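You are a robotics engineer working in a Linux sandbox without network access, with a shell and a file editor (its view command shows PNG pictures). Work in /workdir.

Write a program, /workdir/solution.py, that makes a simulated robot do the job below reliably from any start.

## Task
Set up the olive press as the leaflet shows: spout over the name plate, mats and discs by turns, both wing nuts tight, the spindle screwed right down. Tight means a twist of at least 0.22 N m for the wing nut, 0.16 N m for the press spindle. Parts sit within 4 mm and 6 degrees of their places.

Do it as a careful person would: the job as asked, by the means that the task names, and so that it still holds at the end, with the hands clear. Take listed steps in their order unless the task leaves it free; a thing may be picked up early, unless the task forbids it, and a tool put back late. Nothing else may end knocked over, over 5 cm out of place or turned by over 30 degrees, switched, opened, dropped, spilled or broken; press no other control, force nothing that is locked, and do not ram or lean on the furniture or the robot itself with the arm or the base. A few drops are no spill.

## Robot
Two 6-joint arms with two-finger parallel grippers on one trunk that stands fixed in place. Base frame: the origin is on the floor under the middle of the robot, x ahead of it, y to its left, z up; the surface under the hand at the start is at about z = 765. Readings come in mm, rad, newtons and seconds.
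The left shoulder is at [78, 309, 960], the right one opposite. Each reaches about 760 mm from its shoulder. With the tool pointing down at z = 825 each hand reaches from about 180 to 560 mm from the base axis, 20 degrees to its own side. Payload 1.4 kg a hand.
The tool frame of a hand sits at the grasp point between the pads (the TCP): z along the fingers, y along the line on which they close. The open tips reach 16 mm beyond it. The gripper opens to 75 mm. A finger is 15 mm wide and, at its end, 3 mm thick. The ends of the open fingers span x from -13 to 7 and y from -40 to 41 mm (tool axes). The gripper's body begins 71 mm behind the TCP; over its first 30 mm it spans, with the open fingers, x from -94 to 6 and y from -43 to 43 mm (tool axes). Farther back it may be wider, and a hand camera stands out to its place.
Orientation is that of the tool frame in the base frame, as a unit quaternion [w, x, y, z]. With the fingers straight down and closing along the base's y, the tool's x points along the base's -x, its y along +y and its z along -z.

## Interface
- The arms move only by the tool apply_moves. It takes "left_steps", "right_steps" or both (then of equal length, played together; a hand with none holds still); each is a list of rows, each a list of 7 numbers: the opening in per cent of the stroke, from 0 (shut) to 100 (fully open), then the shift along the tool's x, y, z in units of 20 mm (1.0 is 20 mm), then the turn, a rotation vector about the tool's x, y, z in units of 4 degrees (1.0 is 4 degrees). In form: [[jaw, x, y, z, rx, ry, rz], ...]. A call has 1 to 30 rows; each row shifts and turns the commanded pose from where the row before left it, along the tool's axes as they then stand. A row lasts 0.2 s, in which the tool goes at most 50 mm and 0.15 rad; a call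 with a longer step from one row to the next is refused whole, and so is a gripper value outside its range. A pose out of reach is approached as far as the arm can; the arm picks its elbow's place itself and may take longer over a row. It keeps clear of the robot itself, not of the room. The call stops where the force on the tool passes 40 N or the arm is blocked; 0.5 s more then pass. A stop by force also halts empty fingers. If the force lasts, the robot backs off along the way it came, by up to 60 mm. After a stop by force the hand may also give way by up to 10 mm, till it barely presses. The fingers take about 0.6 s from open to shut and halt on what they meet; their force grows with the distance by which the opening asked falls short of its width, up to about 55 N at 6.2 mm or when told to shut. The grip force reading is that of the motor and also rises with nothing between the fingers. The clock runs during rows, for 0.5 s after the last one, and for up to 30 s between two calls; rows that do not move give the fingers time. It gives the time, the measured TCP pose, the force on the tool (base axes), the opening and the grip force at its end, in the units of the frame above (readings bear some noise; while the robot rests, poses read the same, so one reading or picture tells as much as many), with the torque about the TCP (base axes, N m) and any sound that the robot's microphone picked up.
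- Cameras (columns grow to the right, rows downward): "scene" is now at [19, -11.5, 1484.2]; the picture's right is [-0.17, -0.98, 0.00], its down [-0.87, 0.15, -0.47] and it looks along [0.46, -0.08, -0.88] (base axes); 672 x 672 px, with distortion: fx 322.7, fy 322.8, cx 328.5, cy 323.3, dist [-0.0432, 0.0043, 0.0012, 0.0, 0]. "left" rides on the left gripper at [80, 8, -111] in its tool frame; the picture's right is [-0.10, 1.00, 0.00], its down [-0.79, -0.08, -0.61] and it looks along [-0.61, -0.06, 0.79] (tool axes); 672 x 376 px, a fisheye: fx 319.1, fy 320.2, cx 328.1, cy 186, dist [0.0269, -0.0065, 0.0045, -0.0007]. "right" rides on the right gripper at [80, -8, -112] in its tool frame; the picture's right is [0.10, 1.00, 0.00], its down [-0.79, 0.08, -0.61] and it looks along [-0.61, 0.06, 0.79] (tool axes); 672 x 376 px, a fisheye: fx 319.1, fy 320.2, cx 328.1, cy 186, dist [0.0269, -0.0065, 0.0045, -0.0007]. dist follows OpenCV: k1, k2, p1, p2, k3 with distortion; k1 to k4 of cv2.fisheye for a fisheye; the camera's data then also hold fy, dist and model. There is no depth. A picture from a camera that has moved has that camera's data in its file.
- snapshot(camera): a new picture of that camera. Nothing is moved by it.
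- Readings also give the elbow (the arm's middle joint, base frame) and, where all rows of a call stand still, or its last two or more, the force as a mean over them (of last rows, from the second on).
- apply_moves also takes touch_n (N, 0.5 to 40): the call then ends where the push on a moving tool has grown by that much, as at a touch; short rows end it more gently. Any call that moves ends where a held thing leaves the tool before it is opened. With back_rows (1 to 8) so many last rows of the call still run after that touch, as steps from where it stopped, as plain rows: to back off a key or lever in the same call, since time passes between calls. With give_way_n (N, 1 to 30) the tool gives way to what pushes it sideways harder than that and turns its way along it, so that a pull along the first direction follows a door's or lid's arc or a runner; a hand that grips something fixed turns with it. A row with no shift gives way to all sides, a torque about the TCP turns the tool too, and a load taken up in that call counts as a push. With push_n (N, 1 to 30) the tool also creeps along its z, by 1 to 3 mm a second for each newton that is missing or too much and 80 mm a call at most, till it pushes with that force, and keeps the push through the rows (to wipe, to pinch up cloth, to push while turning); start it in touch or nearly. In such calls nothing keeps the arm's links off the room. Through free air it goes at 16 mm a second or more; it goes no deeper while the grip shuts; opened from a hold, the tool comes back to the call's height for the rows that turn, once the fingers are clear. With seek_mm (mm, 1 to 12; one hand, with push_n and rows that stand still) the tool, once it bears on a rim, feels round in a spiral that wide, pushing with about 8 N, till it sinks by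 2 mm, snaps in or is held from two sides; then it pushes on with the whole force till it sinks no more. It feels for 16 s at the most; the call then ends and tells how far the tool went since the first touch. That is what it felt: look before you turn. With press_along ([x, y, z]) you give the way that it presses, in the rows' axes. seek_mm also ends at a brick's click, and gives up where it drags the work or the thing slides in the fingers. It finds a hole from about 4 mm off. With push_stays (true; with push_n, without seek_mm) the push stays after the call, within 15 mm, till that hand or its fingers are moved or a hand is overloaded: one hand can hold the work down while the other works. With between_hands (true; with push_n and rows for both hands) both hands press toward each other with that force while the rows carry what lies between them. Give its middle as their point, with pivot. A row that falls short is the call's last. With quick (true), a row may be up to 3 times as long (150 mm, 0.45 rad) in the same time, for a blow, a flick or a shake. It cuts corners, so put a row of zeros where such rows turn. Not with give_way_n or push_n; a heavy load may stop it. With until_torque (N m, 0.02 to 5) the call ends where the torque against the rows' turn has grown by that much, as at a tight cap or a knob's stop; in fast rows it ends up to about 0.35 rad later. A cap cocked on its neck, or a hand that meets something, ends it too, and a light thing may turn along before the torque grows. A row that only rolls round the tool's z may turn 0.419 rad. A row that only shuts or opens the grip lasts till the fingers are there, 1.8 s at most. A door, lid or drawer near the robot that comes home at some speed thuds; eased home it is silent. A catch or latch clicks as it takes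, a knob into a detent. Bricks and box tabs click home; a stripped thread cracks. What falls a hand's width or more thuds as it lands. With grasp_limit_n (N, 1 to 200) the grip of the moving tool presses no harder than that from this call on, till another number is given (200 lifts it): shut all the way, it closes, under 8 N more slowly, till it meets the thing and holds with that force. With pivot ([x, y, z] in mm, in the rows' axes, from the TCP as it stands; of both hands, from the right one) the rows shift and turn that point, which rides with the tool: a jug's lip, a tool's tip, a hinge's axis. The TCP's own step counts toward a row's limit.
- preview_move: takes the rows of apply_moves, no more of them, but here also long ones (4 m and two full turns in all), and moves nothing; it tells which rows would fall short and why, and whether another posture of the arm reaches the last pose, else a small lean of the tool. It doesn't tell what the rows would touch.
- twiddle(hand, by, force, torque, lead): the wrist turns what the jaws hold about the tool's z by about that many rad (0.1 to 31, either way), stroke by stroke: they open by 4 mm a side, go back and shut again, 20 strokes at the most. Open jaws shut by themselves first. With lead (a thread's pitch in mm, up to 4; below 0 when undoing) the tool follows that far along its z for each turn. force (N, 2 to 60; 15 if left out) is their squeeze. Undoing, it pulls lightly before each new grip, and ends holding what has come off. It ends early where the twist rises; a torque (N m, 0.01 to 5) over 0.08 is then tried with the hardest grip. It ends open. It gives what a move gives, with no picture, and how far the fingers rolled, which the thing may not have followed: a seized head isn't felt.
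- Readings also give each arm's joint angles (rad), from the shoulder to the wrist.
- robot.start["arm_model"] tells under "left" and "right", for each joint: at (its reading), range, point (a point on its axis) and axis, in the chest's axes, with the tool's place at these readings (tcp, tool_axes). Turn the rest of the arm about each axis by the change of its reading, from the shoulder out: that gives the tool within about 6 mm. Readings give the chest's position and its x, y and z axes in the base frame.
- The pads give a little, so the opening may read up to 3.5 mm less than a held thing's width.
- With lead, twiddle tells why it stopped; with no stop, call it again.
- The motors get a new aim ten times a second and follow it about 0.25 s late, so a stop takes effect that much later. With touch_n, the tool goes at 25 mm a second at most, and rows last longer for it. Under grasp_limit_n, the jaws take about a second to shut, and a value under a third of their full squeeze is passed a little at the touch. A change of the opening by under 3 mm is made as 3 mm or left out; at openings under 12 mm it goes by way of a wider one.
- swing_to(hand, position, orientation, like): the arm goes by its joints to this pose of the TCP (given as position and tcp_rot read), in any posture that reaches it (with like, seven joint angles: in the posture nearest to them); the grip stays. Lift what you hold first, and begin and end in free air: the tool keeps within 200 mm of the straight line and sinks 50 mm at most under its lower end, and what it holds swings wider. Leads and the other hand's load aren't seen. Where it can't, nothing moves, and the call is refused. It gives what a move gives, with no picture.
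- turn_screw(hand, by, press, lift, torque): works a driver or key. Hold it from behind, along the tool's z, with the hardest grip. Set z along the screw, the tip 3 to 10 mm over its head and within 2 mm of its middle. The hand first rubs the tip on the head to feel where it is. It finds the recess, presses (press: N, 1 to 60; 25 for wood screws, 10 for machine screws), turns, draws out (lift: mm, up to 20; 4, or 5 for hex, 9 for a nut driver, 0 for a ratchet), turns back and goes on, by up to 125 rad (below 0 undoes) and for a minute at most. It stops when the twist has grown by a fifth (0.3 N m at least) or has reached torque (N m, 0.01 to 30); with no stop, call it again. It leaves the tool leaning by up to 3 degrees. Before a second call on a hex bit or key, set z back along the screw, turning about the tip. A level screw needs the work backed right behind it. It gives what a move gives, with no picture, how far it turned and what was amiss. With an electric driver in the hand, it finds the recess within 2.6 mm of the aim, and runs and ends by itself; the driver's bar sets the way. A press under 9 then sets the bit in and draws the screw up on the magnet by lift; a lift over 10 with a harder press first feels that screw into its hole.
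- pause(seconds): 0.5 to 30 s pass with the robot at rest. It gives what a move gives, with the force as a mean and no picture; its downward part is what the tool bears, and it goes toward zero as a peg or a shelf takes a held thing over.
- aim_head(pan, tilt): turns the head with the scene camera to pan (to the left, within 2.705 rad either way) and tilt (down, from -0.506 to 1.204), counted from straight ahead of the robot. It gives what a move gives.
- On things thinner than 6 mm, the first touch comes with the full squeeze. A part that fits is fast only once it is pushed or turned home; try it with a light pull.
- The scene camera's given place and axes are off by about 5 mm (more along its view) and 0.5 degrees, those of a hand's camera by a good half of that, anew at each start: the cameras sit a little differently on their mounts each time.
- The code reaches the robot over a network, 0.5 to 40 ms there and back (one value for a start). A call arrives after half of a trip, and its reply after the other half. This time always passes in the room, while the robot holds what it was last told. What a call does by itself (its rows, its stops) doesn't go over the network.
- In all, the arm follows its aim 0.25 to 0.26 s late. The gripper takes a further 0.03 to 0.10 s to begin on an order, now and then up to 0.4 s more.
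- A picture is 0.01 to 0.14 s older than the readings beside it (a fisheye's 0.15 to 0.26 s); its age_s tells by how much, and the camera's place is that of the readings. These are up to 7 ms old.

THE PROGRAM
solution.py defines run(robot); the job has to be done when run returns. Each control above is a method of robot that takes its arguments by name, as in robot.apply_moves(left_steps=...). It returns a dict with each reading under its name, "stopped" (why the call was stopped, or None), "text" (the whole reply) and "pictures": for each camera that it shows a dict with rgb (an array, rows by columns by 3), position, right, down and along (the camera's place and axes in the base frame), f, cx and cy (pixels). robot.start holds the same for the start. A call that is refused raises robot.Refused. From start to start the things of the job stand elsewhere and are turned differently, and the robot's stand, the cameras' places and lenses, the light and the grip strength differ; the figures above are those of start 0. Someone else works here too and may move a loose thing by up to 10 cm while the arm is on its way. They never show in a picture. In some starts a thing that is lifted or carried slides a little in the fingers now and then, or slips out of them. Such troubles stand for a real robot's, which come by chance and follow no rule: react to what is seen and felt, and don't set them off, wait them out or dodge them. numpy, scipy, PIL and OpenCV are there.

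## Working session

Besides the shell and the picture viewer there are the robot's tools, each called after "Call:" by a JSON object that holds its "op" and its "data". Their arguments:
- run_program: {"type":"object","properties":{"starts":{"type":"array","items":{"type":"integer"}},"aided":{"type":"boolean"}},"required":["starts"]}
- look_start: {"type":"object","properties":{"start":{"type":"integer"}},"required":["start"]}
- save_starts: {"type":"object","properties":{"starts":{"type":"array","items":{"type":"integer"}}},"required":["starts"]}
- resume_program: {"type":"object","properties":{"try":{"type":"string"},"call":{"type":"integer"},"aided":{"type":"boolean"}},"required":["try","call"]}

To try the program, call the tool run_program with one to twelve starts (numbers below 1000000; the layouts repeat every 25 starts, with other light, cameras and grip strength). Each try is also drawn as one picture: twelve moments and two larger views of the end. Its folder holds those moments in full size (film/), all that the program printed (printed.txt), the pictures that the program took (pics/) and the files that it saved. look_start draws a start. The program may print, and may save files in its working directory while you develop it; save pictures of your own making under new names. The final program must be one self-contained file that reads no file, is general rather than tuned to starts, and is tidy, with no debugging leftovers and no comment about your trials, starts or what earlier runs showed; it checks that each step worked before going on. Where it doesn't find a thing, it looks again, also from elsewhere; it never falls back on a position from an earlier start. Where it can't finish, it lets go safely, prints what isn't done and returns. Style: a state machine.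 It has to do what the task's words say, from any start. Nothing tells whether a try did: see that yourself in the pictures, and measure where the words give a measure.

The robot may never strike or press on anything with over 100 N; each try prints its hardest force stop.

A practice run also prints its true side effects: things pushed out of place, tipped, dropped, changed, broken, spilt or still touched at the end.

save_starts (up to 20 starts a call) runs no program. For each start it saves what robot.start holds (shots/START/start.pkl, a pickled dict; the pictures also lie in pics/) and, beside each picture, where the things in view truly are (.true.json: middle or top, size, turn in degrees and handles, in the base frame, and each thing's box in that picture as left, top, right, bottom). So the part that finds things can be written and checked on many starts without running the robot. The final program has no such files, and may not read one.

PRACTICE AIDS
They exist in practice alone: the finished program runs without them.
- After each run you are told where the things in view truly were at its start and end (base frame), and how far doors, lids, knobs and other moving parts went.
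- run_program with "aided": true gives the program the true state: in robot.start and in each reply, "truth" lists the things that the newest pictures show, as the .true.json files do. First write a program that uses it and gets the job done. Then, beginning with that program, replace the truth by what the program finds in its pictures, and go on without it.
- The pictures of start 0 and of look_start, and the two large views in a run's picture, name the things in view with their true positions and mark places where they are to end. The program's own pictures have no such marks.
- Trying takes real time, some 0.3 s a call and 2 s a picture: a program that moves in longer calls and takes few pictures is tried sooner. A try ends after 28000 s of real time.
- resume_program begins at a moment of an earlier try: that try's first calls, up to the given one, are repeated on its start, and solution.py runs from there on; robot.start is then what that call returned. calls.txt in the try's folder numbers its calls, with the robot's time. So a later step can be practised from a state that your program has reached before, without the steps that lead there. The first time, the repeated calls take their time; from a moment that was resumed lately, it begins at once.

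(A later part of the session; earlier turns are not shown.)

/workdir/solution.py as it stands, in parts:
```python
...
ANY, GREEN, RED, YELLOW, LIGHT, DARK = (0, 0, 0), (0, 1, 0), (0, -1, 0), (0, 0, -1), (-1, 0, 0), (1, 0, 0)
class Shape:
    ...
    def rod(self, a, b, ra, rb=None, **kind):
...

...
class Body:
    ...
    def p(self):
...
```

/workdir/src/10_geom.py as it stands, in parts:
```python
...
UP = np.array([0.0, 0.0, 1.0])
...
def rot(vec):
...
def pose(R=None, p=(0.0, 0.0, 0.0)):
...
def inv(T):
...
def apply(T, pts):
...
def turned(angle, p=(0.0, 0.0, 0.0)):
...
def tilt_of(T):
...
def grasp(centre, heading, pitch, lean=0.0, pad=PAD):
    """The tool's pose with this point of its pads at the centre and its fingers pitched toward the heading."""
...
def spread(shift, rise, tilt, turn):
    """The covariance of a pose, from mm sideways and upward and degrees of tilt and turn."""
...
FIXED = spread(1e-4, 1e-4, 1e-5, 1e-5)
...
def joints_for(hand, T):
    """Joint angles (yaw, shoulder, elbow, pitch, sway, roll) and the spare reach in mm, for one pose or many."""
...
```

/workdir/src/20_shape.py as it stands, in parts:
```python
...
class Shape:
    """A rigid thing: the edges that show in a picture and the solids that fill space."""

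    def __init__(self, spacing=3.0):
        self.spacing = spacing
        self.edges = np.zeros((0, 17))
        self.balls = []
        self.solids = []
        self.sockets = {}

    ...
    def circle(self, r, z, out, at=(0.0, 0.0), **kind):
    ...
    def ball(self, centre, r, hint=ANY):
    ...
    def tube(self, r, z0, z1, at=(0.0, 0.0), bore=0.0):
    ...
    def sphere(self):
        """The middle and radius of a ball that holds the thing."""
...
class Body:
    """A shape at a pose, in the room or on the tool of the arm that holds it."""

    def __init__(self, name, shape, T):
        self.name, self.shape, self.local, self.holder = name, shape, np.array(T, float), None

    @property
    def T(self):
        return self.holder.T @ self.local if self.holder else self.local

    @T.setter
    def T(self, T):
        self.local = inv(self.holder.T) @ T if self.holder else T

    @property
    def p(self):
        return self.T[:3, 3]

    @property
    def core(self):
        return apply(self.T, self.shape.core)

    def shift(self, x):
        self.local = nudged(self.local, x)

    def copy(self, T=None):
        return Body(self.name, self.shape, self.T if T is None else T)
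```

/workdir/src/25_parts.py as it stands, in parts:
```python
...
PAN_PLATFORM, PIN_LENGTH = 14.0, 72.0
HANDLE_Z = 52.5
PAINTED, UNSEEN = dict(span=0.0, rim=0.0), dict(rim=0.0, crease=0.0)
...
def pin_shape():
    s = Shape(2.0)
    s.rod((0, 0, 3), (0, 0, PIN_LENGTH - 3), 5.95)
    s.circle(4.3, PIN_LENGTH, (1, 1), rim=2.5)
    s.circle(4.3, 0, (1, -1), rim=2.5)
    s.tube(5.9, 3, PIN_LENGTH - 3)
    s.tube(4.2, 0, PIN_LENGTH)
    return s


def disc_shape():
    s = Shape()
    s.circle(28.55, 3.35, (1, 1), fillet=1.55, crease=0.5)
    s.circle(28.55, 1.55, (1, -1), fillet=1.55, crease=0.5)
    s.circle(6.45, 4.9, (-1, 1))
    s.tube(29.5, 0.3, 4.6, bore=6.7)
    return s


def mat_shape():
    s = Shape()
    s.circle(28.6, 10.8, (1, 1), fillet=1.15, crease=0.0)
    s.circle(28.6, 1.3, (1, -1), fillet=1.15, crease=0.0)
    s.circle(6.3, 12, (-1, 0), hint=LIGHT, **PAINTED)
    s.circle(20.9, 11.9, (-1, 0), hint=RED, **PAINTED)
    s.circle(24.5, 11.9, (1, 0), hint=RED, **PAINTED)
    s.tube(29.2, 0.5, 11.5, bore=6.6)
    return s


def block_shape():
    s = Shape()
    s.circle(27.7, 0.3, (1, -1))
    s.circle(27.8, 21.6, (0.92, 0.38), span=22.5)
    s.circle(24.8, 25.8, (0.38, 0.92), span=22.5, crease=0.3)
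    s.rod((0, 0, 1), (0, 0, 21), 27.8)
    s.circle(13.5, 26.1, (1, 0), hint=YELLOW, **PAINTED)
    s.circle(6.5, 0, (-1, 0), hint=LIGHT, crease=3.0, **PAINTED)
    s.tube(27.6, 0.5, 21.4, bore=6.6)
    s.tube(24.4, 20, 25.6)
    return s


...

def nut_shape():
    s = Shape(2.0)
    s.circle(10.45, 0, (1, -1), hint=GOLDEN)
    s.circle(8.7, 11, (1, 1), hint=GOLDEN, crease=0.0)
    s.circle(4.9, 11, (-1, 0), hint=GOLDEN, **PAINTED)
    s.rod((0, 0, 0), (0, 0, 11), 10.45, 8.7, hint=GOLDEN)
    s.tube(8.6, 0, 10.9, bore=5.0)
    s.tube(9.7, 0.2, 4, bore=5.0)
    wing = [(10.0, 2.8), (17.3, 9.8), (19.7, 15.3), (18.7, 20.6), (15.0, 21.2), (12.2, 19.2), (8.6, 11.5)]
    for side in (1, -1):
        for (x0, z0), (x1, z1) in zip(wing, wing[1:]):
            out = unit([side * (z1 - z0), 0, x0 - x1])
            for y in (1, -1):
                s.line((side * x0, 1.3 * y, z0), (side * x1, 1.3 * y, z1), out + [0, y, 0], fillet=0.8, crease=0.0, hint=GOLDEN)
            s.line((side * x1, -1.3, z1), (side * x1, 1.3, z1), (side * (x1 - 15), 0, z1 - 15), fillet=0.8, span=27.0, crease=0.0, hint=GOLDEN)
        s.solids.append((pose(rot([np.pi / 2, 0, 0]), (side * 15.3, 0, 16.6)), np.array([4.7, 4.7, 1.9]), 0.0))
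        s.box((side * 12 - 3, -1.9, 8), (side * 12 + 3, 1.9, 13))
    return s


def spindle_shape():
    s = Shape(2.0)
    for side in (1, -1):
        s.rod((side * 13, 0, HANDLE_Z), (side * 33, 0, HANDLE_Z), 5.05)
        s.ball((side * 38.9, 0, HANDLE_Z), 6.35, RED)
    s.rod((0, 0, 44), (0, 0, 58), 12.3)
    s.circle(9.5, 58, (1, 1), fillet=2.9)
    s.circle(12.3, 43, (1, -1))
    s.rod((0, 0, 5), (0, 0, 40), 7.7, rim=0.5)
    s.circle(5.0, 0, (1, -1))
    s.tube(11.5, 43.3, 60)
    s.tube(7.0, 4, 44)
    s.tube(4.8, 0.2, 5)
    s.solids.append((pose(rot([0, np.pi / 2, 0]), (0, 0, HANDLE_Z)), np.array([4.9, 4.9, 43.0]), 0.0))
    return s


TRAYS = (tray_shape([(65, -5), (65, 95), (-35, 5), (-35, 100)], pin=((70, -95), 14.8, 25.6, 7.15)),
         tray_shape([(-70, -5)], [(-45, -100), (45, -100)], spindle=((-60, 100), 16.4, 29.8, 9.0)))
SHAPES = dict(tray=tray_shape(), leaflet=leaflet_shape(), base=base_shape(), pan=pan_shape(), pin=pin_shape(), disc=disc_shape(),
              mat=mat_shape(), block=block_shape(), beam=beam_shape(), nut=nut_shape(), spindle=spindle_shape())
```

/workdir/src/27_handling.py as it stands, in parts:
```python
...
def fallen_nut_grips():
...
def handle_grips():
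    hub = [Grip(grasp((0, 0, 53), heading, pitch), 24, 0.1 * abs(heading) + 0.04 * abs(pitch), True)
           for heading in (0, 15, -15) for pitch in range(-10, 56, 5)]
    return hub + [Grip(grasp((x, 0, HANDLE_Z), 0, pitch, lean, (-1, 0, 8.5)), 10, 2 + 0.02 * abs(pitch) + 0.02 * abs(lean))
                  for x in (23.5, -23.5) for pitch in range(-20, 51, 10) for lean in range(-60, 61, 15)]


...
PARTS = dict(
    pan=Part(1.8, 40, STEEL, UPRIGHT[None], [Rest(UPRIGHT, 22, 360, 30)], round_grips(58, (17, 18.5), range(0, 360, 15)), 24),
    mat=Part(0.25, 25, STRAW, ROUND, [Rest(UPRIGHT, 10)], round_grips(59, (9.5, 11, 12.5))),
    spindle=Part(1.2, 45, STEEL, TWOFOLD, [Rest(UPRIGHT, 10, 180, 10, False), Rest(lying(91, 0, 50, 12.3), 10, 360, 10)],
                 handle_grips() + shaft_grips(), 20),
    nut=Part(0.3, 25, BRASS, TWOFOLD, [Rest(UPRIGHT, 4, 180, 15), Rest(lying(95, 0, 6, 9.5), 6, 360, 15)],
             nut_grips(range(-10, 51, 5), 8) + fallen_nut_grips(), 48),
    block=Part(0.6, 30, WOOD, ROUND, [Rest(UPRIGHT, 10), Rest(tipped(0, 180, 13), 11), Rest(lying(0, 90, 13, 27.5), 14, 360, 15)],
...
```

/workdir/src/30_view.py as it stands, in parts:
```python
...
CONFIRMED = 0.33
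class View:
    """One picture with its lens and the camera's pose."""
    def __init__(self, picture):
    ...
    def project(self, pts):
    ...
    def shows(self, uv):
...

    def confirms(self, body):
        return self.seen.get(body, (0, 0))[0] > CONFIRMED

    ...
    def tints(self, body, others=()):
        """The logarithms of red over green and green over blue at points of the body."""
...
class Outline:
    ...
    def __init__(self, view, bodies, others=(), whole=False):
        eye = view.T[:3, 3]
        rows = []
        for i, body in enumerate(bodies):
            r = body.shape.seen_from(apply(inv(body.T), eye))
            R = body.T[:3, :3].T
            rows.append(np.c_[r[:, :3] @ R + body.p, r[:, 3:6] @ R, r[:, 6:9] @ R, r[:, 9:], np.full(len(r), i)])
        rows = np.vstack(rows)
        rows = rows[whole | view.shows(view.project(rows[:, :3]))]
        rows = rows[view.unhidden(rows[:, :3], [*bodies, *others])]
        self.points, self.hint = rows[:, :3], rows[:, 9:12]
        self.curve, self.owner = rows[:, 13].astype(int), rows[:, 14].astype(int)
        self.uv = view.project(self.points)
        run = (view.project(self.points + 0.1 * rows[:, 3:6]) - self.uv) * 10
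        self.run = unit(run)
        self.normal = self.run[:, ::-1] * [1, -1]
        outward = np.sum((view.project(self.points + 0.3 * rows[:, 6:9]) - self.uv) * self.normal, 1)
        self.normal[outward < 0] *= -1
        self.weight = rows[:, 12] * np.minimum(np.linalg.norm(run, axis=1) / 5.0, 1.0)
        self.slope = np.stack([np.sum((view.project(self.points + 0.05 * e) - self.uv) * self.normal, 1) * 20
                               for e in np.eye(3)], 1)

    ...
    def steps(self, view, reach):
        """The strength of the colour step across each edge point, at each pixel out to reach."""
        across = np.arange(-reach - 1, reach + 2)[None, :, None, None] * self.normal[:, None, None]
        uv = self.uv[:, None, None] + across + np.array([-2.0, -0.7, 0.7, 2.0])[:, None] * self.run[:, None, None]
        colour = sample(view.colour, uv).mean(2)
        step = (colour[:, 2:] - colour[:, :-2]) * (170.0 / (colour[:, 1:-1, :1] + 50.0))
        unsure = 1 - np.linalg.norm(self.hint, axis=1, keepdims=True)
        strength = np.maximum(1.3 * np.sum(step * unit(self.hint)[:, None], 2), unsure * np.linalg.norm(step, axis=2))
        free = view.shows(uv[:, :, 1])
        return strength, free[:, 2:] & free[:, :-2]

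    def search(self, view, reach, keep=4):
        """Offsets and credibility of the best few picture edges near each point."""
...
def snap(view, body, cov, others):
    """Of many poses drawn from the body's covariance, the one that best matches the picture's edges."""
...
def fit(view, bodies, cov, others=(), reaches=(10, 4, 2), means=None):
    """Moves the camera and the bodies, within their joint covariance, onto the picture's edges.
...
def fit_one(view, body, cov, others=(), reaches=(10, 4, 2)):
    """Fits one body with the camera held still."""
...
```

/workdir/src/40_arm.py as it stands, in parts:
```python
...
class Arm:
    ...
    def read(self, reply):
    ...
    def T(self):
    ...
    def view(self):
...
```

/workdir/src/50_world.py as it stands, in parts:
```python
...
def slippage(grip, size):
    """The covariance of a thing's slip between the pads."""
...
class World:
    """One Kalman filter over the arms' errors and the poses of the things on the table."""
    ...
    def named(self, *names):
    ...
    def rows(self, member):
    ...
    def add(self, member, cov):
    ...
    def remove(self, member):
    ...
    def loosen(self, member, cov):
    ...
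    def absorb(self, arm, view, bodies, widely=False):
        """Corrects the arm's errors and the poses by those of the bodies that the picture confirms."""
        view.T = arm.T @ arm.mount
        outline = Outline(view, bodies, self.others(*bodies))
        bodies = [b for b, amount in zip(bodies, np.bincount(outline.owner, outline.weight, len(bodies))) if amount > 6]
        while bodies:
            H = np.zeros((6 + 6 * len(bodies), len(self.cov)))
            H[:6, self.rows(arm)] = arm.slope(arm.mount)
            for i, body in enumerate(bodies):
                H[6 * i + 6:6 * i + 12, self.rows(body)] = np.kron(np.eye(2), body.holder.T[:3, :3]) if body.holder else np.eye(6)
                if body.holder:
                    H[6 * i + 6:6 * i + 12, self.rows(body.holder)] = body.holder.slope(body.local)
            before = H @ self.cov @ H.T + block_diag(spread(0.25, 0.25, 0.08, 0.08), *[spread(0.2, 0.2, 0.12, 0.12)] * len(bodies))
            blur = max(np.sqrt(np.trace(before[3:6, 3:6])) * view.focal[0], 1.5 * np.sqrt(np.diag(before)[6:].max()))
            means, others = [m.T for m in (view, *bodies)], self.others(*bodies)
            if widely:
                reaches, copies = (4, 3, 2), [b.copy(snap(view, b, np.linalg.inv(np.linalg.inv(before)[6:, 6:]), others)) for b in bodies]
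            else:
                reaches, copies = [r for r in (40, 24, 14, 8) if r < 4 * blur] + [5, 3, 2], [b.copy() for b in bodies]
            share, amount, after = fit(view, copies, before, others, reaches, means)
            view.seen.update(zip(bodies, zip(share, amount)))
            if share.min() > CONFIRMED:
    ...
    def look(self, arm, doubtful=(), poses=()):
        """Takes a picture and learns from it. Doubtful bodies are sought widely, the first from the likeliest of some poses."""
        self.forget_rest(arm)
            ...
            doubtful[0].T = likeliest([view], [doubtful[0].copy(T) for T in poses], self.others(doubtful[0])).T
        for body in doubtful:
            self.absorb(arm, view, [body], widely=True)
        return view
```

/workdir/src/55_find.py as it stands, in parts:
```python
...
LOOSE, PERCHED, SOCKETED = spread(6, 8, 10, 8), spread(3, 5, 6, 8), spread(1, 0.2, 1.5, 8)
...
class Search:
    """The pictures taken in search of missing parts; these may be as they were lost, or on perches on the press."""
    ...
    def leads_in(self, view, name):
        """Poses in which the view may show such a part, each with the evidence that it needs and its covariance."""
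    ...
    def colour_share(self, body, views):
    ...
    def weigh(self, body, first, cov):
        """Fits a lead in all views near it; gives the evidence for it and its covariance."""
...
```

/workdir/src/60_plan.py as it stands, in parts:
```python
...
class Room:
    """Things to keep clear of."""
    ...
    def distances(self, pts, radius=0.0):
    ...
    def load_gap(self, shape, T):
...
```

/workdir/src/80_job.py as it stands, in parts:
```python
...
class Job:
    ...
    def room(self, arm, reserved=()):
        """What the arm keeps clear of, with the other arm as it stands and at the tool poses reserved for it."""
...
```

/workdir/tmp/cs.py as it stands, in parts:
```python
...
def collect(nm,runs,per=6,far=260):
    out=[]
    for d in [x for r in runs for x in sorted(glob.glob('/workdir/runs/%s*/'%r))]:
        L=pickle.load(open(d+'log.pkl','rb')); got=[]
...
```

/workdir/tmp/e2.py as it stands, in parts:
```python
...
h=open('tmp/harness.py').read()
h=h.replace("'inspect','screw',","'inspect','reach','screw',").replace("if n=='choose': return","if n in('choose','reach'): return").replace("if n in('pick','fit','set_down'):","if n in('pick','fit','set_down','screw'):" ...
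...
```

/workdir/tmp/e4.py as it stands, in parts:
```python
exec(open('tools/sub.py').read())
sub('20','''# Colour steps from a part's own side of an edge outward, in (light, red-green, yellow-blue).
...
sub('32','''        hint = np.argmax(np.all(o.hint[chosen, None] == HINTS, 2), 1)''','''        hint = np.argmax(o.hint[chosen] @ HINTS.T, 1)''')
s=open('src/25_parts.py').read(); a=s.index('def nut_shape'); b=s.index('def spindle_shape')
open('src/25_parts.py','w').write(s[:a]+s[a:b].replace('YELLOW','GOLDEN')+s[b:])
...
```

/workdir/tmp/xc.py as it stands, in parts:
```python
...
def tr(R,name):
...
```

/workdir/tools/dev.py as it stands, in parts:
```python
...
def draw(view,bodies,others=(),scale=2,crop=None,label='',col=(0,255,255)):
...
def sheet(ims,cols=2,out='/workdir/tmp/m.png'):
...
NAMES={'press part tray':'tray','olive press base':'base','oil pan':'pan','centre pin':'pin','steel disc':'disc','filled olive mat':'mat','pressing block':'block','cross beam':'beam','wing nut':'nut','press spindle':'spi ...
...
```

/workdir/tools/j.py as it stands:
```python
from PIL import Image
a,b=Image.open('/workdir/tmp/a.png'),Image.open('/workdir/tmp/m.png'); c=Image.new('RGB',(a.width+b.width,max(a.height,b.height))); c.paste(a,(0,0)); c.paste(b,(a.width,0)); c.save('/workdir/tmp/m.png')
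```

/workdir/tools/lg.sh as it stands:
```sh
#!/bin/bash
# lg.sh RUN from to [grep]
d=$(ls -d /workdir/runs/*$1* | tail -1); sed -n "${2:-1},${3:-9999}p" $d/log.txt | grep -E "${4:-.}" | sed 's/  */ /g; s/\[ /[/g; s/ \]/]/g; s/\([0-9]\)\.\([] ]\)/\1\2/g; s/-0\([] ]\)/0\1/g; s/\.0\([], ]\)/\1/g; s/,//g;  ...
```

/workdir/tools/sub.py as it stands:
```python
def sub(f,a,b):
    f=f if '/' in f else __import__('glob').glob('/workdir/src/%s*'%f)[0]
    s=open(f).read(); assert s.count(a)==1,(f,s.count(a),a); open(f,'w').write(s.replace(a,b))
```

View /workdir/tmp/m.png

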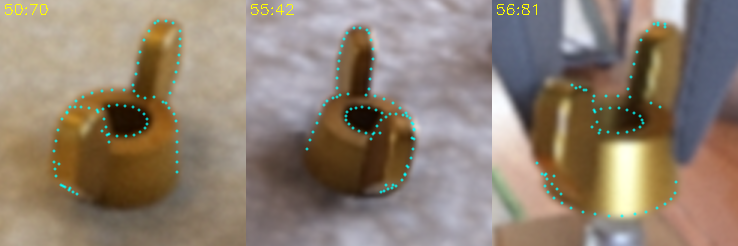

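```bash
cd /workdir && cat > tmp/e5.py <<'EOF'
exec(open('tools/sub.py').read())
s=open('src/25_parts.py').read(); a=s.index('def spindle_shape'); b=s.index('TRAYS =')
s=s[:a]+'''def spindle_shape():
    s = Shape(2.0)
    for side in (1, -1):
        s.rod((side * 13, 0, HANDLE_Z), (side * 32, 0, HANDLE_Z), 5.5)
        s.ball((side * 38.6, 0, HANDLE_Z), 7.1, RED)
        s.solids.append((pose(rot([0, np.pi / 2, 0]), (side * 38.6, 0, HANDLE_Z)), np.array([6.4, 6.4, 3.0]), 0.0))
    s.solids.append((pose(rot([0, np.pi / 2, 0]), (0, 0, HANDLE_Z)), np.array([5.3, 5.3, 43.0]), 0.0))
    s.rod((0, 0, 42), (0, 0, 58), 12.2)
    s.circle(12.2, 58, (0.92, 0.38), span=22.5)
    s.circle(9.2, 61, (0.38, 0.92), span=22.5)
    s.circle(12.2, 41.2, (1, -1))
    s.rod((0, 0, 5), (0, 0, 40), 7.6, rim=0.5)
    s.circle(5.0, -0.2, (1, -1))
    s.tube(11.8, 41.5, 57.8)
    s.tube(8.8, 57, 60.7)
    s.tube(7.0, 4, 44)
    s.tube(4.8, 0.2, 5)
    return s


'''+s[b:]
for x,y in (('HANDLE_Z = 52.5','HANDLE_Z = 51.0'),('PIN_LENGTH - 3), 5.95)','PIN_LENGTH - 3), 5.85)'),('s.circle(4.3, PIN_LENGTH,','s.circle(4.15, PIN_LENGTH + 0.2,'),('s.circle(4.3, 0,','s.circle(4.15, -0.2,'),('s.tube(5.9, 3,','s.tube(5.8, 3,'),('s.tube(4.2, 0, PIN','s.tube(4.1, 0, PIN'),
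 ('s.circle(28.55, 3.35, (1, 1), fillet=1.55','s.circle(28.85, 3.9, (1, 1), fillet=1.2'),('s.circle(28.55, 1.55, (1, -1), fillet=1.55','s.circle(28.85, 1.1, (1, -1), fillet=1.2'),('s.circle(6.45, 4.9,','s.circle(6.45, 5.05,'),
 ('s.circle(28.6, 10.8,','s.circle(28.75, 10.7,'),('s.circle(28.6, 1.3,','s.circle(28.75, 1.5,'),('s.circle(6.3, 12,','s.circle(6.55, 11.9,'),('s.circle(20.9, 11.9','s.circle(21.4, 11.8'),('s.circle(24.5, 11.9','s.circle(23.9, 11.8'),('11.5, bore=6.6','11.5, bore=6.8'),
 ('s.circle(27.7, 0.3','s.circle(27.3, 0.3'),('s.circle(27.8, 21.6','s.circle(27.8, 22.1'),('s.circle(24.8, 25.8','s.circle(24.6, 25.1'),('s.circle(13.5, 26.1','s.circle(14.05, 26.1'),('s.tube(27.6, 0.5, 21.4','s.tube(27.3, 0.6, 21.9'),('s.tube(24.4, 20, 25.6)','s.tube(24.3, 20, 24.9)\n    s.tube(13.8, 20, 25.9)'),
 ('s.circle(8.7, 11,','s.circle(9.3, 11,'),('s.circle(4.9, 11,','s.circle(4.55, 11,'),('10.45, 8.7,','10.45, 9.3,'),('s.tube(8.6, 0, 10.9, bore=5.0)','s.tube(9.1, 0, 10.9, bore=4.7)'),
 ('(10.0, 2.8), (17.3, 9.8), (19.7, 15.3), (18.7, 20.6), (15.0, 21.2), (12.2, 19.2)','(11.0, 2.8), (18.1, 10.2), (19.4, 15.3), (18.0, 20.4), (15.0, 21.2), (11.5, 19.2)')):
    assert x in s,x; s=s.replace(x,y)
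open('src/25_parts.py','w').write(s)
sub('27','grasp((0, 0, 53), heading','grasp((0, 0, 52), heading')
sub('27','(-1, 0, 8.5)), 10, 2 +','(-1, 0, 8.5)), 12, 2 +')
sub('27','for x in (23.5, -23.5)','for x in (23, -23)')
sub('27','fallen_nut_grips(), 48)','fallen_nut_grips())')
sub('50','''            before = H @ self.cov @ H.T + block_diag(spread(0.25, 0.25, 0.08, 0.08), *[spread(0.2, 0.2, 0.12, 0.12)] * len(bodies))
''','''            before = H @ self.cov @ H.T + block_diag(spread(0.25, 0.25, 0.08, 0.08), *map(view.doubt, bodies))
''')
sub('50','''np.kron(np.eye(2), body.holder.T[:3, :3]) if body.holder else np.eye(6)''','''body.axes''')
sub('20','''    @property
    def core(self):
        return apply(self.T, self.shape.core)
''','''    @property
    def core(self):
        return apply(self.T, self.shape.core)

    @property
    def axes(self):
        """Takes a shift and a turn of the local pose into the room's axes."""
        return np.kron(np.eye(2), self.holder.T[:3, :3]) if self.holder else np.eye(6)
''')
sub('30','''    def confirms(self, body):''','''    def doubt(self, body):
        """The covariance of the body's pose as one picture gives it at best; its distance is the least sure."""
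        depth = np.r_[0.2 * (body.p - self.T[:3, 3]) / body.shape.sphere[1], 0, 0, 0]
        return spread(0.2, 0.2, 0.12, 0.12) + np.outer(depth, depth)

    def confirms(self, body):''')
sub('50','''        for body in doubtful:
            self.absorb(arm, view, [body], widely=True)
        return view
''','''        for body in doubtful:
            self.allow_leap(view, body)
            self.absorb(arm, view, [body], widely=True)
        return view

    def allow_leap(self, view, body):
        """Gives up a body's known pose if the picture speaks clearly for one well off it, as after a slip or a push."""
        small, large = (slippage(body.local, size) if body.holder else spread(1, 0.6, 1, 2) * size ** 2 for size in (0.7, 3.5))
        others, wide = self.others(body), body.axes @ large @ body.axes.T
        share, amount, _ = fit_one(view, body.copy(), body.axes @ small @ body.axes.T, others, (4, 3, 2))
        if amount > 15:
            far = body.copy(snap(view, body, wide, others))
            if fit_one(view, far, wide, others, (4, 3, 2))[0] > max(share + 0.08, CONFIRMED + 0.05):
                self.loosen(body, large)
''')
EOF
python tmp/e5.py; python tmp/lp.py | sed 's/0\././g' | awk '{split($5,a,"/");split($7,b,"/"); if(b[1]-a[1]>.07||$9>3.5||a[1]<.35)print}' | paste - - ; export W=100; tools/lg.sh 025_start61 1 45 'found|PICK'; tools/lg.sh 025_start66 1 60 'found|PICK'
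```

```text
50 beam 58 1 .45/105 -> .44/105  e 5.7 -> 5.1 gain -1.0	50 beam 59 0 .21/88 -> .65/100  e 5.2 -> 2.5 gain 44.1
50 nut 73 1 .31/34 -> .38/42  e 7.4 -> 2.3 gain 3.6	53 pin 18 1 .65/39 -> .66/40  e 4.4 -> 4.6 gain .5
53 pin 19 0 .59/29 -> .68/28  e 2.6 -> 2.2 gain 2.3	54 beam 57 1 .47/113 -> .66/118  e 3.9 -> 2.1 gain 24.3
55 beam 57 0 .65/77 -> .73/77  e 1.4 -> .3 gain 6.0	55 nut 70 1 .33/28 -> .51/33  e .6 -> 2.4 gain 6.2
55 spindle 135 1 .28/68 -> .65/66  e 4.9 -> 6.0 gain 24.8	56 beam 67 1 .40/104 -> .54/100  e 2.5 -> 8.2 gain 13.2
56 nut 73 1 .17/36 -> .44/41  e 3.3 -> 3.0 gain 1.6	61 beam 65 1 .36/117 -> .55/119  e 2.1 -> 1.1 gain 22.2
63 mat 22 0 .27/36 -> .34/35  e 1.1 -> .4 gain 2.4	63 disc 39 1 .68/65 -> .69/67  e 4.3 -> 4.3 gain .9
63 disc 53 1 .68/66 -> .68/66  e 3.9 -> 3.9 gain .1	67 pin 14 1 .46/48 -> .65/46  e 7.0 -> 2.5 gain 8.2
67 pin 15 0 .51/30 -> .76/33  e 6.5 -> 2.4 gain 8.9	67 disc 32 1 .45/65 -> .73/68  e 4.1 -> .6 gain 2.1
67 disc 33 0 .32/28 -> .61/33  e 5.0 -> .4 gain 1.0	69 pin 15 0 .55/30 -> .65/29  e 2.0 -> 2.1 gain 2.6
69 disc 38 1 .71/64 -> .71/64  e 3.6 -> 3.2 gain .0	242
 found pan [333.6 247.3 773.8] y68 t0.5
 found mat [427.7 -238.4 784.1] y0 t1.9
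 found mat [413 128.6 784.5] y0 t1.9
 found mat [524.2 225.1 782.2] y0 t2.0
 found spindle [530.8 -251.2 772.9] y101 t2.3
 found nut [391.6 -331.4 773.3] y-7 t4.2
 found block [632.8 -362 767.5] y0 t1.2
 found beam [291.3 -375.2 778.3] y9 t1.2
 found disc [425.9 229 786.1] y0 t1.4
 found pin [323.2 127.3 773] y-1 t0.4
 found disc [514.3 125.5 784.3] y0 t1.7
34 400s PICK pan left w58 o74 p30 h8
 found pan [372.8 244.9 774] y78 t0.2
 found mat [476.2 -188.2 783.6] y0 t2.3
 found spindle [579.8 -202.7 772.9] y100 t1.6
 found nut [476.2 -327.2 774.2] y8 t0.5
 found nut [491.3 -264.6 772.9] y57 t2.3
 found block [577.4 -309.7 773.2] y0 t1.2
 found beam [339.2 -275 779.6] y164 t5.7
 found disc [482 274.9 785.8] y0 t0.6
 found pin [379.3 172.8 772.9] y0 t0.4
 found mat [469.1 175.1 785.2] y0 t0.8
 found disc [569.6 172.5 785.3] y0 t1.6
35 386s PICK pan left w58 o66 p35 h63
52 429s PICK pan right w58 o74 p30 h1
```

```bash
cd /workdir && cat > tools/fd.py <<'EOF'
# fd.py RUN name i0 i1 [n]: rerun the finder on logged looks i0..i1 for one kind (those of the kind off the press are removed)
exec(open('/workdir/tools/dev.py').read())
def load(run,i0,i1,nm):
    d=sorted(glob.glob('/workdir/runs/*%s*/'%run))[-1]; L=pickle.load(open(d+'log.pkl','rb'))[i0:i1+1]; L=[e for e in L if 'T' in e]
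    W=World([]); B=[Body(k,SHAPES[k],T) for k,T in L[-1]['bodies']]
    for b in B:
        if b.name=='tray': b.shape=TRAYS[int(b.p[1]<0)]
        if b.name!=nm or b.p[2]>800: W.add(b,spread(1,1,1,1))
    S=Search(W,(),{})
    for e in L:
        v=View(dict(e['pic'],rgb=cv2.imdecode(e['pic']['rgb'],1))); v.T=e['T']; v.free=np.unpackbits(e['free']).reshape(v.free.shape)
        F=W.named('tray','base'); fit(v,[b.copy() for b in F],block_diag(spread(2,2,.5,.5),*[FIXED]*3),W.others(*F)); S.add(v)
    return S,L
if __name__=='__main__':
    nm=sys.argv[2]; S,L=load(sys.argv[1],int(sys.argv[3]),int(sys.argv[4]),nm); TT={tuple(t['centre']):t for e in L for t in e['truth'] or [] if NAMES.get(t['name'])==nm}; F=[]; ims=[]
    for i,v in enumerate(S.views):
        for T,need,cov in S.leads_in(v,nm):
            b=Body(nm,SHAPES[nm],T); ev,_=S.weigh(b,v,cov); F.append((ev/need,i,b))
    shown=[]
    for ev,i,b in sorted(F,key=lambda f:-f[0]):
        if len(shown)<int((sys.argv+[4])[5]) and all(np.linalg.norm(b.p-p)>15 for p in shown): shown.append(b.p); print('%.1f v%d'%(ev,i),b.p.round(),'t%.0f col %.2f'%(tilt_of(b.T),S.colour_share(b,S.views)))
    for c,t in TT.items():
        if all(np.linalg.norm((f[2].p-c)[:2])>8 or f[0]<1 for f in F) and t['tilt']<10 and c[2]<810:
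            b=Body(nm,SHAPES[nm],turned(np.radians(t['yaw']),[*c[:2],t['foot_top_z'][0]])); V=[v for v in S.views if v.shows(v.project(b.p[None]+8*UP))[0]]; V.sort(key=lambda v:np.linalg.norm(v.T[:3,3]-b.p))
            print('MISSED',c,S.weigh(b,V[0],LOOSE)[0],b.p,'col %.2f'%S.colour_share(b,V),['%d:%.2f/%d'%(np.linalg.norm(v.T[:3,3]-b.p),*fit_one(v,b.copy(),spread(.7,.7,1,1),S.world.bodies,(2,))[:2]) for v in V],np.median(np.vstack([v.tints(b)-v.felt for v in V]),0))
            ims+=[draw(v,[b],S.world.bodies,2,(v.project(b.p),50)) for v in V[:3]]
    if ims: sheet(ims,6)
EOF
python tools/fd.py 025_start61 nut 1 12; cp tmp/m.png tmp/a.png;  python tools/fd.py 025_start66 mat 1 12; ls tmp/m.png && python tools/j.py || cp tmp/a.png tmp/m.png
```

```text
9.1 v1 [ 391. -331.  773.] t2 col 0.49
5.8 v1 [ 380. -447.  765.] t6 col 0.42
-0.0 v0 [ 379. -442.  786.] t92 col 0.17
-0.0 v4 [ 405. -323.  778.] t91 col 0.28
7.0 v11 [ 475. -189.  785.] t2 col 0.82
4.4 v8 [469. 176. 785.] t2 col 0.71
0.0 v2 [578. 273. 783.] t2 col 0.69
0.0 v7 [ 579. -310.  776.] t0 col 0.14
MISSED (576.0, 275.0, 791.0) 0.0 [577.55 272.41 783.89] col 0.72 ['318:0.37/88', '337:0.31/84', '352:0.31/76', '397:0.31/67', '437:0.27/59', '640:0.38/40', '715:0.39/36', '720:0.35/36', '759:0.34/31'] [0.16 0.23]
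tmp/m.pngcp: cannot stat 'tmp/m.png': No such file or directory
```

View /workdir/tmp/m.png

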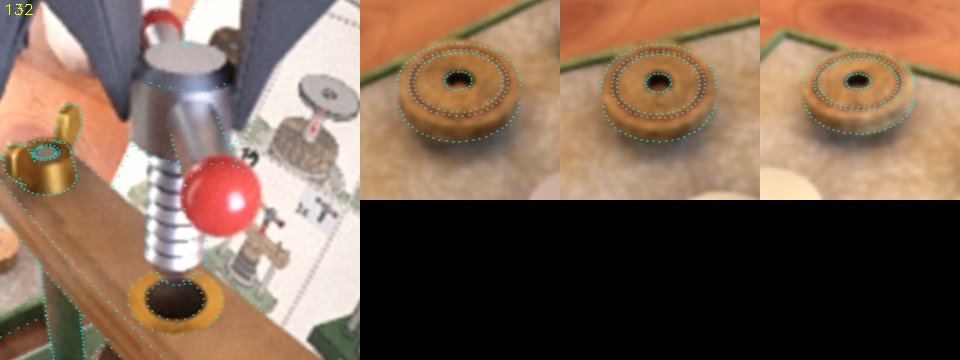

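```bash
cd /workdir && cat > tmp/e6.py <<'EOF'
exec(open('tools/sub.py').read())
sub('20','''    def __init__(self, spacing=3.0):
        self.spacing = spacing
''','''    def __init__(self, spacing=3.0, faintness=1.0):
        self.spacing, self.faintness = spacing, faintness
''')
sub('25','''def mat_shape():
    s = Shape()''','''def mat_shape():
    s = Shape(faintness=1.7)''')
sub('25','''def nut_shape():
    s = Shape(2.0)''','''def nut_shape():
    s = Shape(2.0, 1.15)''')
sub('30','''        self.curve, self.owner = rows[:, 13].astype(int), rows[:, 14].astype(int)
''','''        self.owner = rows[:, -1].astype(int)
        self.faintness = np.array([[body.shape.faintness] for body in bodies])[self.owner]
''')
sub('30','return strength, free','return strength * self.faintness, free')
EOF
python tmp/e6.py; cat > tools/fa.py <<'EOF'
# fa.py RUN part(0|1) : finder margins on the first survey of each start
src=open('/workdir/tools/fd.py').read().replace("__name__=='__main__'","0"); exec(src)
import re
for d in sorted(glob.glob('/workdir/runs/%s*/'%sys.argv[1]))[int(sys.argv[2])::2]:
    txt=open(d+'log.txt').read().split('PICK')[0]; n=min(int(re.findall(r'\[(\d+)\][lr]',txt)[-1]),int((sys.argv+[6])[3])); out=[]
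    S,L=load(d.split('/')[-2],1,n,None); W=S.world; all_=list(W.bodies)
    for nm in PARTS:
        for b in all_:
            W.remove(b)
            if b.name not in PARTS or list(PARTS).index(b.name)<list(PARTS).index(nm): W.add(b,np.eye(6))
        TT=list({tuple(t['centre']) for e in L for t in e['truth'] or [] if NAMES.get(t['name'])==nm}); best=[0]*len(TT); false=(0,0); room=Room(W.bodies)
        for v in S.views:
            for T,need,cov in S.leads_in(v,nm):
                b=Body(nm,SHAPES[nm],T); ev=S.weigh(b,v,cov)[0]/need
                if ev>0 and np.mean(room.distances(b.core)<0)<.25 and room.load_gap(b.shape,b.T)<9:
                    D=[np.linalg.norm(apply(b.T,[0,0,HEIGHT[nm]/2])-c) for c in TT]; k=np.argmin(D)
                    if D[k]<(22 if nm=='pan' else 10): best[k]=max(best[k],ev)
                    elif D[k]>25 and ev>false[0]: false=(ev,b.p.round().astype(int).tolist())
        if min(best)<2 or false[0]>.6: out.append('%s %.1f F%.1f%s'%(nm,min(best),false[0],false[1] if false[0]>.6 else ''))
    print(d[-3:-1],n,*out,sep='  ',flush=True)
EOF
export OMP_NUM_THREADS=1; time (python tools/fa.py 025 0 > tmp/o0 & python tools/fa.py 025 1 > tmp/o1; wait); cat tmp/o0 tmp/o1; export W=110; tools/lg.sh 025_start63 30 48; tools/lg.sh 025_start63 84 93
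```

```text
50  5  spindle 1.8 F0.3  beam 4.1 F0.6[271, 356, 793]  disc 1.2 F0.0  pin 4.9 F0.9[444, -90, 791]
54  5  spindle 2.6 F1.8[554, -332, 796]  disc 1.7 F0.0  pin 5.0 F1.1[442, -84, 793]
56  6  spindle 2.7 F1.8[515, -270, 792]  block 0.8 F0.0  disc 1.4 F0.0  pin 3.9 F1.4[447, -101, 791]
62  5  disc 1.6 F0.3
66  6  mat 0.0 F0.0  block 4.7 F2.0[574, 273, 798]  beam 3.8 F1.2[319, 379, 796]  disc 1.5 F0.0  pin 3.8 F1.4[486, -68, 794]
69  5  nut 3.0 F0.9[320, -238, 791]  block 0.7 F0.2  disc 1.5 F0.0  pin 4.4 F0.8[441, -93, 790]
53  5  beam 1.6 F0.0  disc 1.8 F0.0  pin 4.9 F1.2[446, -112, 796]
55  5  disc 1.2 F0.2  pin 6.7 F1.3[481, -54, 790]
61  6  block 1.3 F0.2  beam 4.0 F1.0[258, -198, 787]  disc 1.6 F0.0  pin 6.0 F1.2[447, -114, 790]
63  5  spindle 1.7 F0.4  beam 3.4 F0.9[452, -522, 790]  disc 1.1 F0.0  pin 7.0 F1.0[446, -110, 796]
67  5  spindle 1.2 F0.8[533, -153, 782]  block 1.9 F0.5  beam 4.9 F1.0[432, -522, 782]  disc 1.5 F0.3
71  5  spindle 1.7 F1.3[507, -251, 790]  disc 1.3 F0.0  pin 3.4 F1.0[445, -89, 789]
38 387s INSPECT pan 
 [10]r pan 0.79/208 d3.4/0.7 [513.8 -57.2 797.4] y0 t0.4 T [497 -60] z797 y-90 t0
 [11]l pan 0.78/252 d0.3/0.2 [514 -57.2 797.5] y0 t0.4 T [497 -60] z797 y-90 t0
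40 390s PICK pin right w12 o28 p20 h20
 [12]r pin 0.62/42 d0.3/0.2 [337.3 136 772.7] y20 t0.2 T [336 133] z773 y-89 t0
Setback with the pin: something is in the fingers' way.
49 407s RECOVER pin 
49 407s PICK pin right w12 o28 p20 h90
 [13]r pin 0.69/42 d0.4/0.2 [337.1 135.7 772.5] y90 t0.3 T [336 133] z773 y-89 t0
 closed 10.9 miss [-0.7 -0.4 0.4]
 [14]r pin 0.68/40 d0.8/0.6 [335.8 134.5 799.9] y91 t1.1 T [334 132] z801 y-88 t0
56 421s CARRY pin 
57 427s FIT pin right w12 o28 p20 h1
 [15]r pin 0.65/40 d1.4/0.4 [512.3 -55.7 820] y0 t0.7 T [509 -59] z821 y-178 t0
 [16]l pin 0.66/31 d1.1/0.5 [511.6 -55.9 820.7] y0 t0.3 T [509 -59] z821 y-178 t0
 settle 4 lower True mouth [0.6 0.1 10.2] from [0.8 -1.4 3.8] to [-0.3 0.7 -1.2]
70 460s INSPECT pin 
 [17]l pin 0.69/43 d1.1/6.1 [513.1 -57.5 799.7] y0 t6.1 T [511 -61] z801 y-178 t0
 [18]r pin 0.54/46 d0.3/5.9 [513.2 -57.8 799.8] y0 t0.9 T [511 -61] z801 y-178 t0
 [36]r mat 0.50/131 d0.2/0.6 [512 -57.6 829.6] y0 t0.2 T [510 -61] z829 y-139 t0 pin 0.70/37 [2.6 0.1]
160 689s PICK disc left w59 o75 p31 h60
 [37]l disc 0.59/80 d0.3/0.1 [434 243.8 784.8] y60 t1 T [433 240] z785 y-89 t0
 closed 57.4 miss [0.5 0.9 0.3]
 [38]l disc 0.62/66 d1.1/0.1 [433.5 243.5 807.8] y60 t1.1 T [433 241] z808 y-89 t0
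168 707s CARRY disc 
170 715s FIT disc left w59 o75 p30 h-49
 [39]l disc 0.70/66 d2.9/0.8 [513.3 -55.5 887.7] y-50 t0.5 T [508 -61] z886 y161 t1 pin 0.45/18 [2.7 3.5] LOW 
Setback with the disc: the base or a tray is not where it was.
172 720s RECOVER disc 
real	5m21.737s
user	10m2.094s
sys	0m0.672s
```

```bash
cd /workdir && python tools/fd.py 025_start66 mat 1 6; sed -n 91p runs/025_start63/log.txt | cut -c110-; grep -E '^4[3-9] ' runs/025_start63/trace.txt | cut -c1-120; python tools/lk.py 025_start63 39 1 0.8
```

```text
7.2 v4 [ 475. -189.  784.] t1 col 0.81
3.9 v4 [469. 175. 785.] t2 col 0.74
0.0 v2 [579. 273. 783.] t2 col 0.78
MISSED (576.0, 275.0, 791.0) 0.0 [578.44 273.34 784.62] col 0.76 ['336:0.43/87', '398:0.36/71', '437:0.35/62', '716:0.46/37', '721:0.41/37'] [0.16 0.24]
.7 3.5] LOW base 0.18/155,leaflet 0.22/61,mat 0.18/135
43 l travel<park<go<pick rows6  pos[251.9, 474.6, 989.3] open 74.9 grip 0 F[-3.0, -2.6, -1.9] tz -0.01
44 r travel<go<pick rows21  pos[333.6, 129.0, 873.0] open 28.7 grip 0 F[-2.5, -3.1, -0.7] tz 0.01
46 r line<settle rows13  pos[336.9, 128.0, 850.9] open 28.7 grip 0 F[-0.7, 0.4, -1.1] tz -0.03
47 r line<close_on rows11  pos[336.0, 128.6, 832.4] open 28.7 grip 0 F[-1.2, -4.0, -1.5] tz 0.04
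48 r line<settle rows10  pos[336.4, 128.2, 832.8] open 28.7 grip 0 F[-0.4, -0.7, -0.3] tz -0.03
49 r line<settle rows10  pos[335.2, 127.4, 828.4] open 28.7 grip 0 F[0.3, 0.8, -1.1] tz 0.00
```

View /workdir/tmp/m.png

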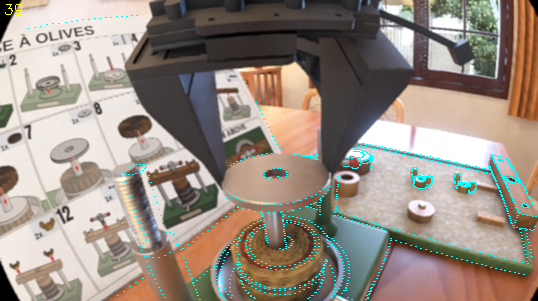

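```bash
cd /workdir && cat > tmp/cr.py <<'EOF'
exec(open('/workdir/tools/dev.py').read())
import re
A=[]
for d in sorted(glob.glob('/workdir/runs/025*/')):
    L=pickle.load(open(d+'log.pkl','rb')); tr={}
    for l in open(d+'trace.txt'): tr[int(l.split()[0])]=(l.split()[1],eval(re.search(r'pos(\[.*?\])',l)[1]),l.split()[2])
    X=[]
    for i,e in enumerate(L):
        if 'T' in e and tr.get(e['n']-1,'x')[0]==e['cam'][0]:
            p=e['pic']; C=pose(np.column_stack([p['right'],p['down'],p['along']]),p['position']); X.append((e['cam'],apply(inv(C),tr[e['n']-1][1]),i,joints_for(e['cam'],e['tool'])[1],tr[e['n']-1][2],p['age_s']))
    for h in('left','right'):
        m=np.median([x[1] for x in X if x[0]==h],0); A+=[(np.linalg.norm(x[1]-m),d[-3:-1],x[2],h[0],round(x[3]),x[4],x[5]) for x in X if x[0]==h]
D=np.array([a[0] for a in A]); print(len(D),np.percentile(D,[50,90,99,100])); print(sorted(A)[::-1][:5]); print([a for a in A if a[1]=='63' and a[2] in(39,12)])
EOF
python tmp/cr.py | sed 's/np.float64//g' | cut -c1-600; grep -E '^1(69|70) ' runs/025_start63/trace.txt
```

```text
941 [0.24 0.41 0.53 0.78]
[((0.7826589817730322), '55', 164, 'l', 47, 'travel<go<reach', 0.247), ((0.6128669742488565), '67', 118, 'r', 45, 'travel<go<reach', 0.181), ((0.6004917058544471), '62', 123, 'r', 59, 'travel<go<reach', 0.201), ((0.5693263107394315), '66', 73, 'l', 133, 'travel<go<pick', 0.191), ((0.5677252142543703), '71', 7, 'l', 250, 'line<pick', 0.178)]
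[((0.40192706378144233), '63', 12, 'r', 30, 'travel<go<pick', 0.248)]
169 l travel<go<carry rows30  pos[511.0, -71.3, 915.5] open 57.4 grip 27 F[-9.6, 7.2, -4.9] tz 0.01
170 l travel<go<carry rows1  pos[510.8, -72.2, 916.1] open 57.4 grip 27 F[-1.9, 1.6, -0.6] tz 0.01
```

```bash
cd /workdir && cat > tools/ms.py <<'EOF'
import glob,re,sys,numpy as np
for d in sorted(glob.glob('/workdir/runs/%s*/'%sys.argv[1])):
    t=open(d+'log.txt').read(); M=np.array([m.split() for m in re.findall(r'miss \[(.*?)\]',t)],float); F=np.array([m.split() for m in re.findall(r'from \[(.*?)\]',t)],float)-[0,0,3.5]
    print(d[-4:-1],'close',M.mean(0).round(1),M.std(0).round(1),'from',F.mean(0).round(1),F.std(0).round(1),'lowerF',t.count('lower False'),'threadF',t.count('thread False'))
EOF
python tools/ms.py 025 | sed 's/  */ /g'; export W=110; tools/lg.sh 025_start53 268 278; tools/lg.sh 025_start53 306 317
```

```text
t50 close [-0.1 0.6 0.7] [0.4 0.8 0.8] from [-0.2 -0.2 0.2] [0.7 1. 1.1] lowerF 5 threadF 0
t53 close [-0.1 0.3 0.1] [0.9 1.1 1. ] from [ 0.8 -0.8 -1.2] [0.7 0.8 1.7] lowerF 1 threadF 0
t54 close [-0.3 0. 0.3] [0.6 0.7 1. ] from [ 0.1 0.2 -0.8] [1.1 1.2 1.8] lowerF 3 threadF 0
t55 close [0.2 0.1 0. ] [1. 1.1 1.3] from [-0.4 -0.1 -0.8] [0.6 0.5 1.5] lowerF 3 threadF 9
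t56 close [-0.3 0.2 0.6] [0.7 0.7 1.2] from [-0.4 0.3 -0.1] [0.8 0.8 1.6] lowerF 2 threadF 0
t61 close [0.1 0.3 0.3] [0.9 0.9 1.2] from [ 0.4 -0.3 -0.9] [0.5 1.4 1.6] lowerF 2 threadF 0
t62 close [0.3 0.2 0.1] [1. 0.9 1. ] from [-0. 0.2 -0.2] [1. 1.2 1.7] lowerF 1 threadF 0
t63 close [-0.5 0.6 0.4] [0.6 0.9 0.6] from [ 0.2 0. -0.3] [0.6 0.8 1.1] lowerF 0 threadF 0
t66 close [0.2 0.7 0.1] [1.5 0.9 1. ] from [-2.1 0.8 -0.8] [3.9 1.4 1.6] lowerF 3 threadF 0
t67 close [ 0.1 0. -0.3] [0.7 1.1 1.3] from [ 0.1 -0.3 -0.3] [0.7 1.4 1.9] lowerF 4 threadF 0
t69 close [-0. 0.4 0.1] [0.8 1. 1.1] from [-0.1 -0.1 -0.4] [0.6 1.1 2.3] lowerF 0 threadF 0
t71 close [-0. -0.4 -1.2] [0.7 0.7 1.2] from [ 0.1 0. -1.1] [1. 1.3 1.8] lowerF 1 threadF 0
 [99]l nut 0.33/57 d0.2/2.4 [511.6 14.8 917.2] y-13 t0.3 T [511 15] z917 y-13 t0 LOW leaflet 0.16/92
596 2498s SCREW nut left w19 o27 p50 h12
 closed 18.8 miss [0.8 0.9 -1]
 STOP 602 stopped in row 18 (left hand): the torque grew by the amount asked; the commanded pose is now the me
 wind l 6 tz 0.38 open 18.4
 wind l 5 tz 0.35 open 18.4
 wind l 5 tz 0.34 open 18.6
 wind l 6 tz 0.38 open 19.2
 wind l 5 tz 0.37 open 19.6
Setback with the nut: a pose is out of the left arm's reach.
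608 2592s RECOVER nut 
 [112]r nut 0.34/54 d0.8/0.8 [513.7 -135.3 925] y109 t0.3 T [512 -135] z925 y-71 t0 LOW leaflet 0.22/83nut 0.0
675 2922s SCREW nut right w19 o35 p35 h87
 closed 18.8 miss [0.8 -1 -1]
 wind r 129 tz 0.10 open 18.8
 [113]r nut 0.31/62 d0.0/0 [512.9 -135.1 924.4] y-20 t0 T [512 -135] z924 y159 t0
 [114]r nut 0.31/62 d0.0/0 [512.9 -135.1 924.4] y-20 t0 T [512 -135] z924 y159 t0
 [115]l nut 0.38/37 d0.6/3.4 [513.5 -134.9 924.4] y-24 t0.3 T [512 -135] z924 y159 t0
689 2986s SCREW nut right w41 o57 p30 h70
 closed 40.4 miss [-0.6 0.6 -0.8]
 STOP 695 stopped in row 20 (right hand): the torque grew by the amount asked; the commanded pose is now the m
Setback with the nut: no free way for the left arm.
698 3032s RECOVER nut 
```

```bash
cd /workdir && cat > tools/tq.py <<'EOF'
# tq.py RUN : strokes with torque stops
import glob,re,sys
for d in sorted(glob.glob('/workdir/runs/%s*/'%sys.argv[1])):
    t=open(d+'log.txt').read(); g=max([int(x) for x in re.findall(r'grip (\d+)',open(d+'trace.txt').read())]); B=re.split(r'\d+ \d+s (?=[A-Z])',t); out=[]
    for a,b in zip(B,B[1:]):
        if b.startswith('SCREW') and 'torque grew' in b:
            h=b.split('\n')[0].split(); y=lambda s:' '.join((re.findall(r'TRUE \[.*?\] z(\d+)\S* (y\S+)',s) or [''])[-1 if s is a else 0])
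            out.append('%s %s%s%s (%s)%s'%(h[1][0],h[2][0],h[3],h[5],y(a),''.join(' %s/%s'%(q[1:],o) for q,o in re.findall(r'tz (\S+) open (\S+)',b)[-4:])))
    if out: print(d[-4:-1],'grip',g,' | '.join(out))
EOF
python tools/tq.py 025; tail -8 runs/025_start53/trace.txt | cut -c1-130; python tools/lk.py 025_start53 113,115 2 0.7
```

```text
t53 grip 58 n lw19p50 (917 y-13) .35/18.4 .34/18.6 .38/19.2 .37/19.6 | n rw19p44 (917 y-109) .81/18.8 | n rw41p30 (924 y159)
t55 grip 51 n lw19p45 (917 y179) .20/18.5 .25/18.7 | n rw19p55 (917 y73) .42/18.6 .61/18.6 .54/18.7 .87/18.7 | n rw19p44 (917 y-127) 0.03/18.8 .18/18.4 .46/18.6 .90/18.7 | s lw10p42 (888 y-55) | s rw24p50 (887 y-103) .75/23.2
t61 grip 51 n lw41p55 (917 y-120) | n lw19p45 (917 y-144) .58/18.5 .38/18.5 .42/18.9 .96/18.9
t62 grip 52 n lw41p45 (917 y-119) | n lw19p50 (917 y-136) .42/18.5 .50/18.5 .50/18.5 .78/18.7 | n rw19p35 (917 y-140) .43/18.5 .51/18.7 .50/18.9 .71/19.0 | s rw10p30 (888 y-49) | s rw24p50 (887 y-108) .33/22.8 .21/22.8 .61/23.0
t67 grip 56 n lw19p50 (917 y170) .20/18.4 .67/18.4 | n rw41p34 (917 y110) | n rw19p50 (917 y68) .01/19.2 .01/18.4 .38/18.4 .88/18.4
t69 grip 56 n lw41p55 (917 y-119) | n lw19p55 (917 y-144) .24/18.5 .31/18.5 .53/18.5 .00/18.5 | n rw19p29 (917 y-138) .28/18.5 .66/18.5 | s rw10p41 (888 y-59) | s rw24p45 (887 y-117) .29/22.8 .28/22.8 .82/22.8
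t71 grip 52 n rw19p44 (917 y62) .20/18.4 .26/18.5 .43/18.8 .65/19.2
694 r set_jaws<close_on<screw rows1 {'grasp_limit_n': 22} pos[510.4, -139.2, 944.4] open 40.4 grip 18 F[-2.8, -0.3, -0.3] tz -0.01
695 r wind<screw rows22 {'until_torque': 0.2} pos[508.7, -134.8, 945.3] open 40.4 grip 17 F[1.6, 0.7, 1.7] tz 0.02
696 r let_go<screw rows4  pos[508.3, -135.3, 943.2] open 57.4 grip 0 F[-2.1, -0.6, -0.5] tz 0.02
697 r let_go<screw rows8  pos[507.3, -140.3, 971.3] open 57.4 grip 0 F[-0.8, -3.0, -3.7] tz 0.21
698 r set_jaws<reach rows1  pos[508.0, -142.8, 975.2] open 36.8 grip 0 F[1.3, -1.5, -0.3] tz 0.18
699 r set_jaws<finish rows1  pos[508.0, -142.8, 975.2] open 46.8 grip 0 F[0.3, -0.4, -1.3] tz 0.18
700 r travel<park<finish rows22  pos[250.6, -458.8, 990.7] open 46.8 grip 0 F[-0.2, 1.9, 0.0] tz -0.02
701 l travel<park<finish rows26  pos[247.7, 472.4, 995.2] open 75.0 grip 0 F[1.3, 1.0, 0.8] tz 0.05
```

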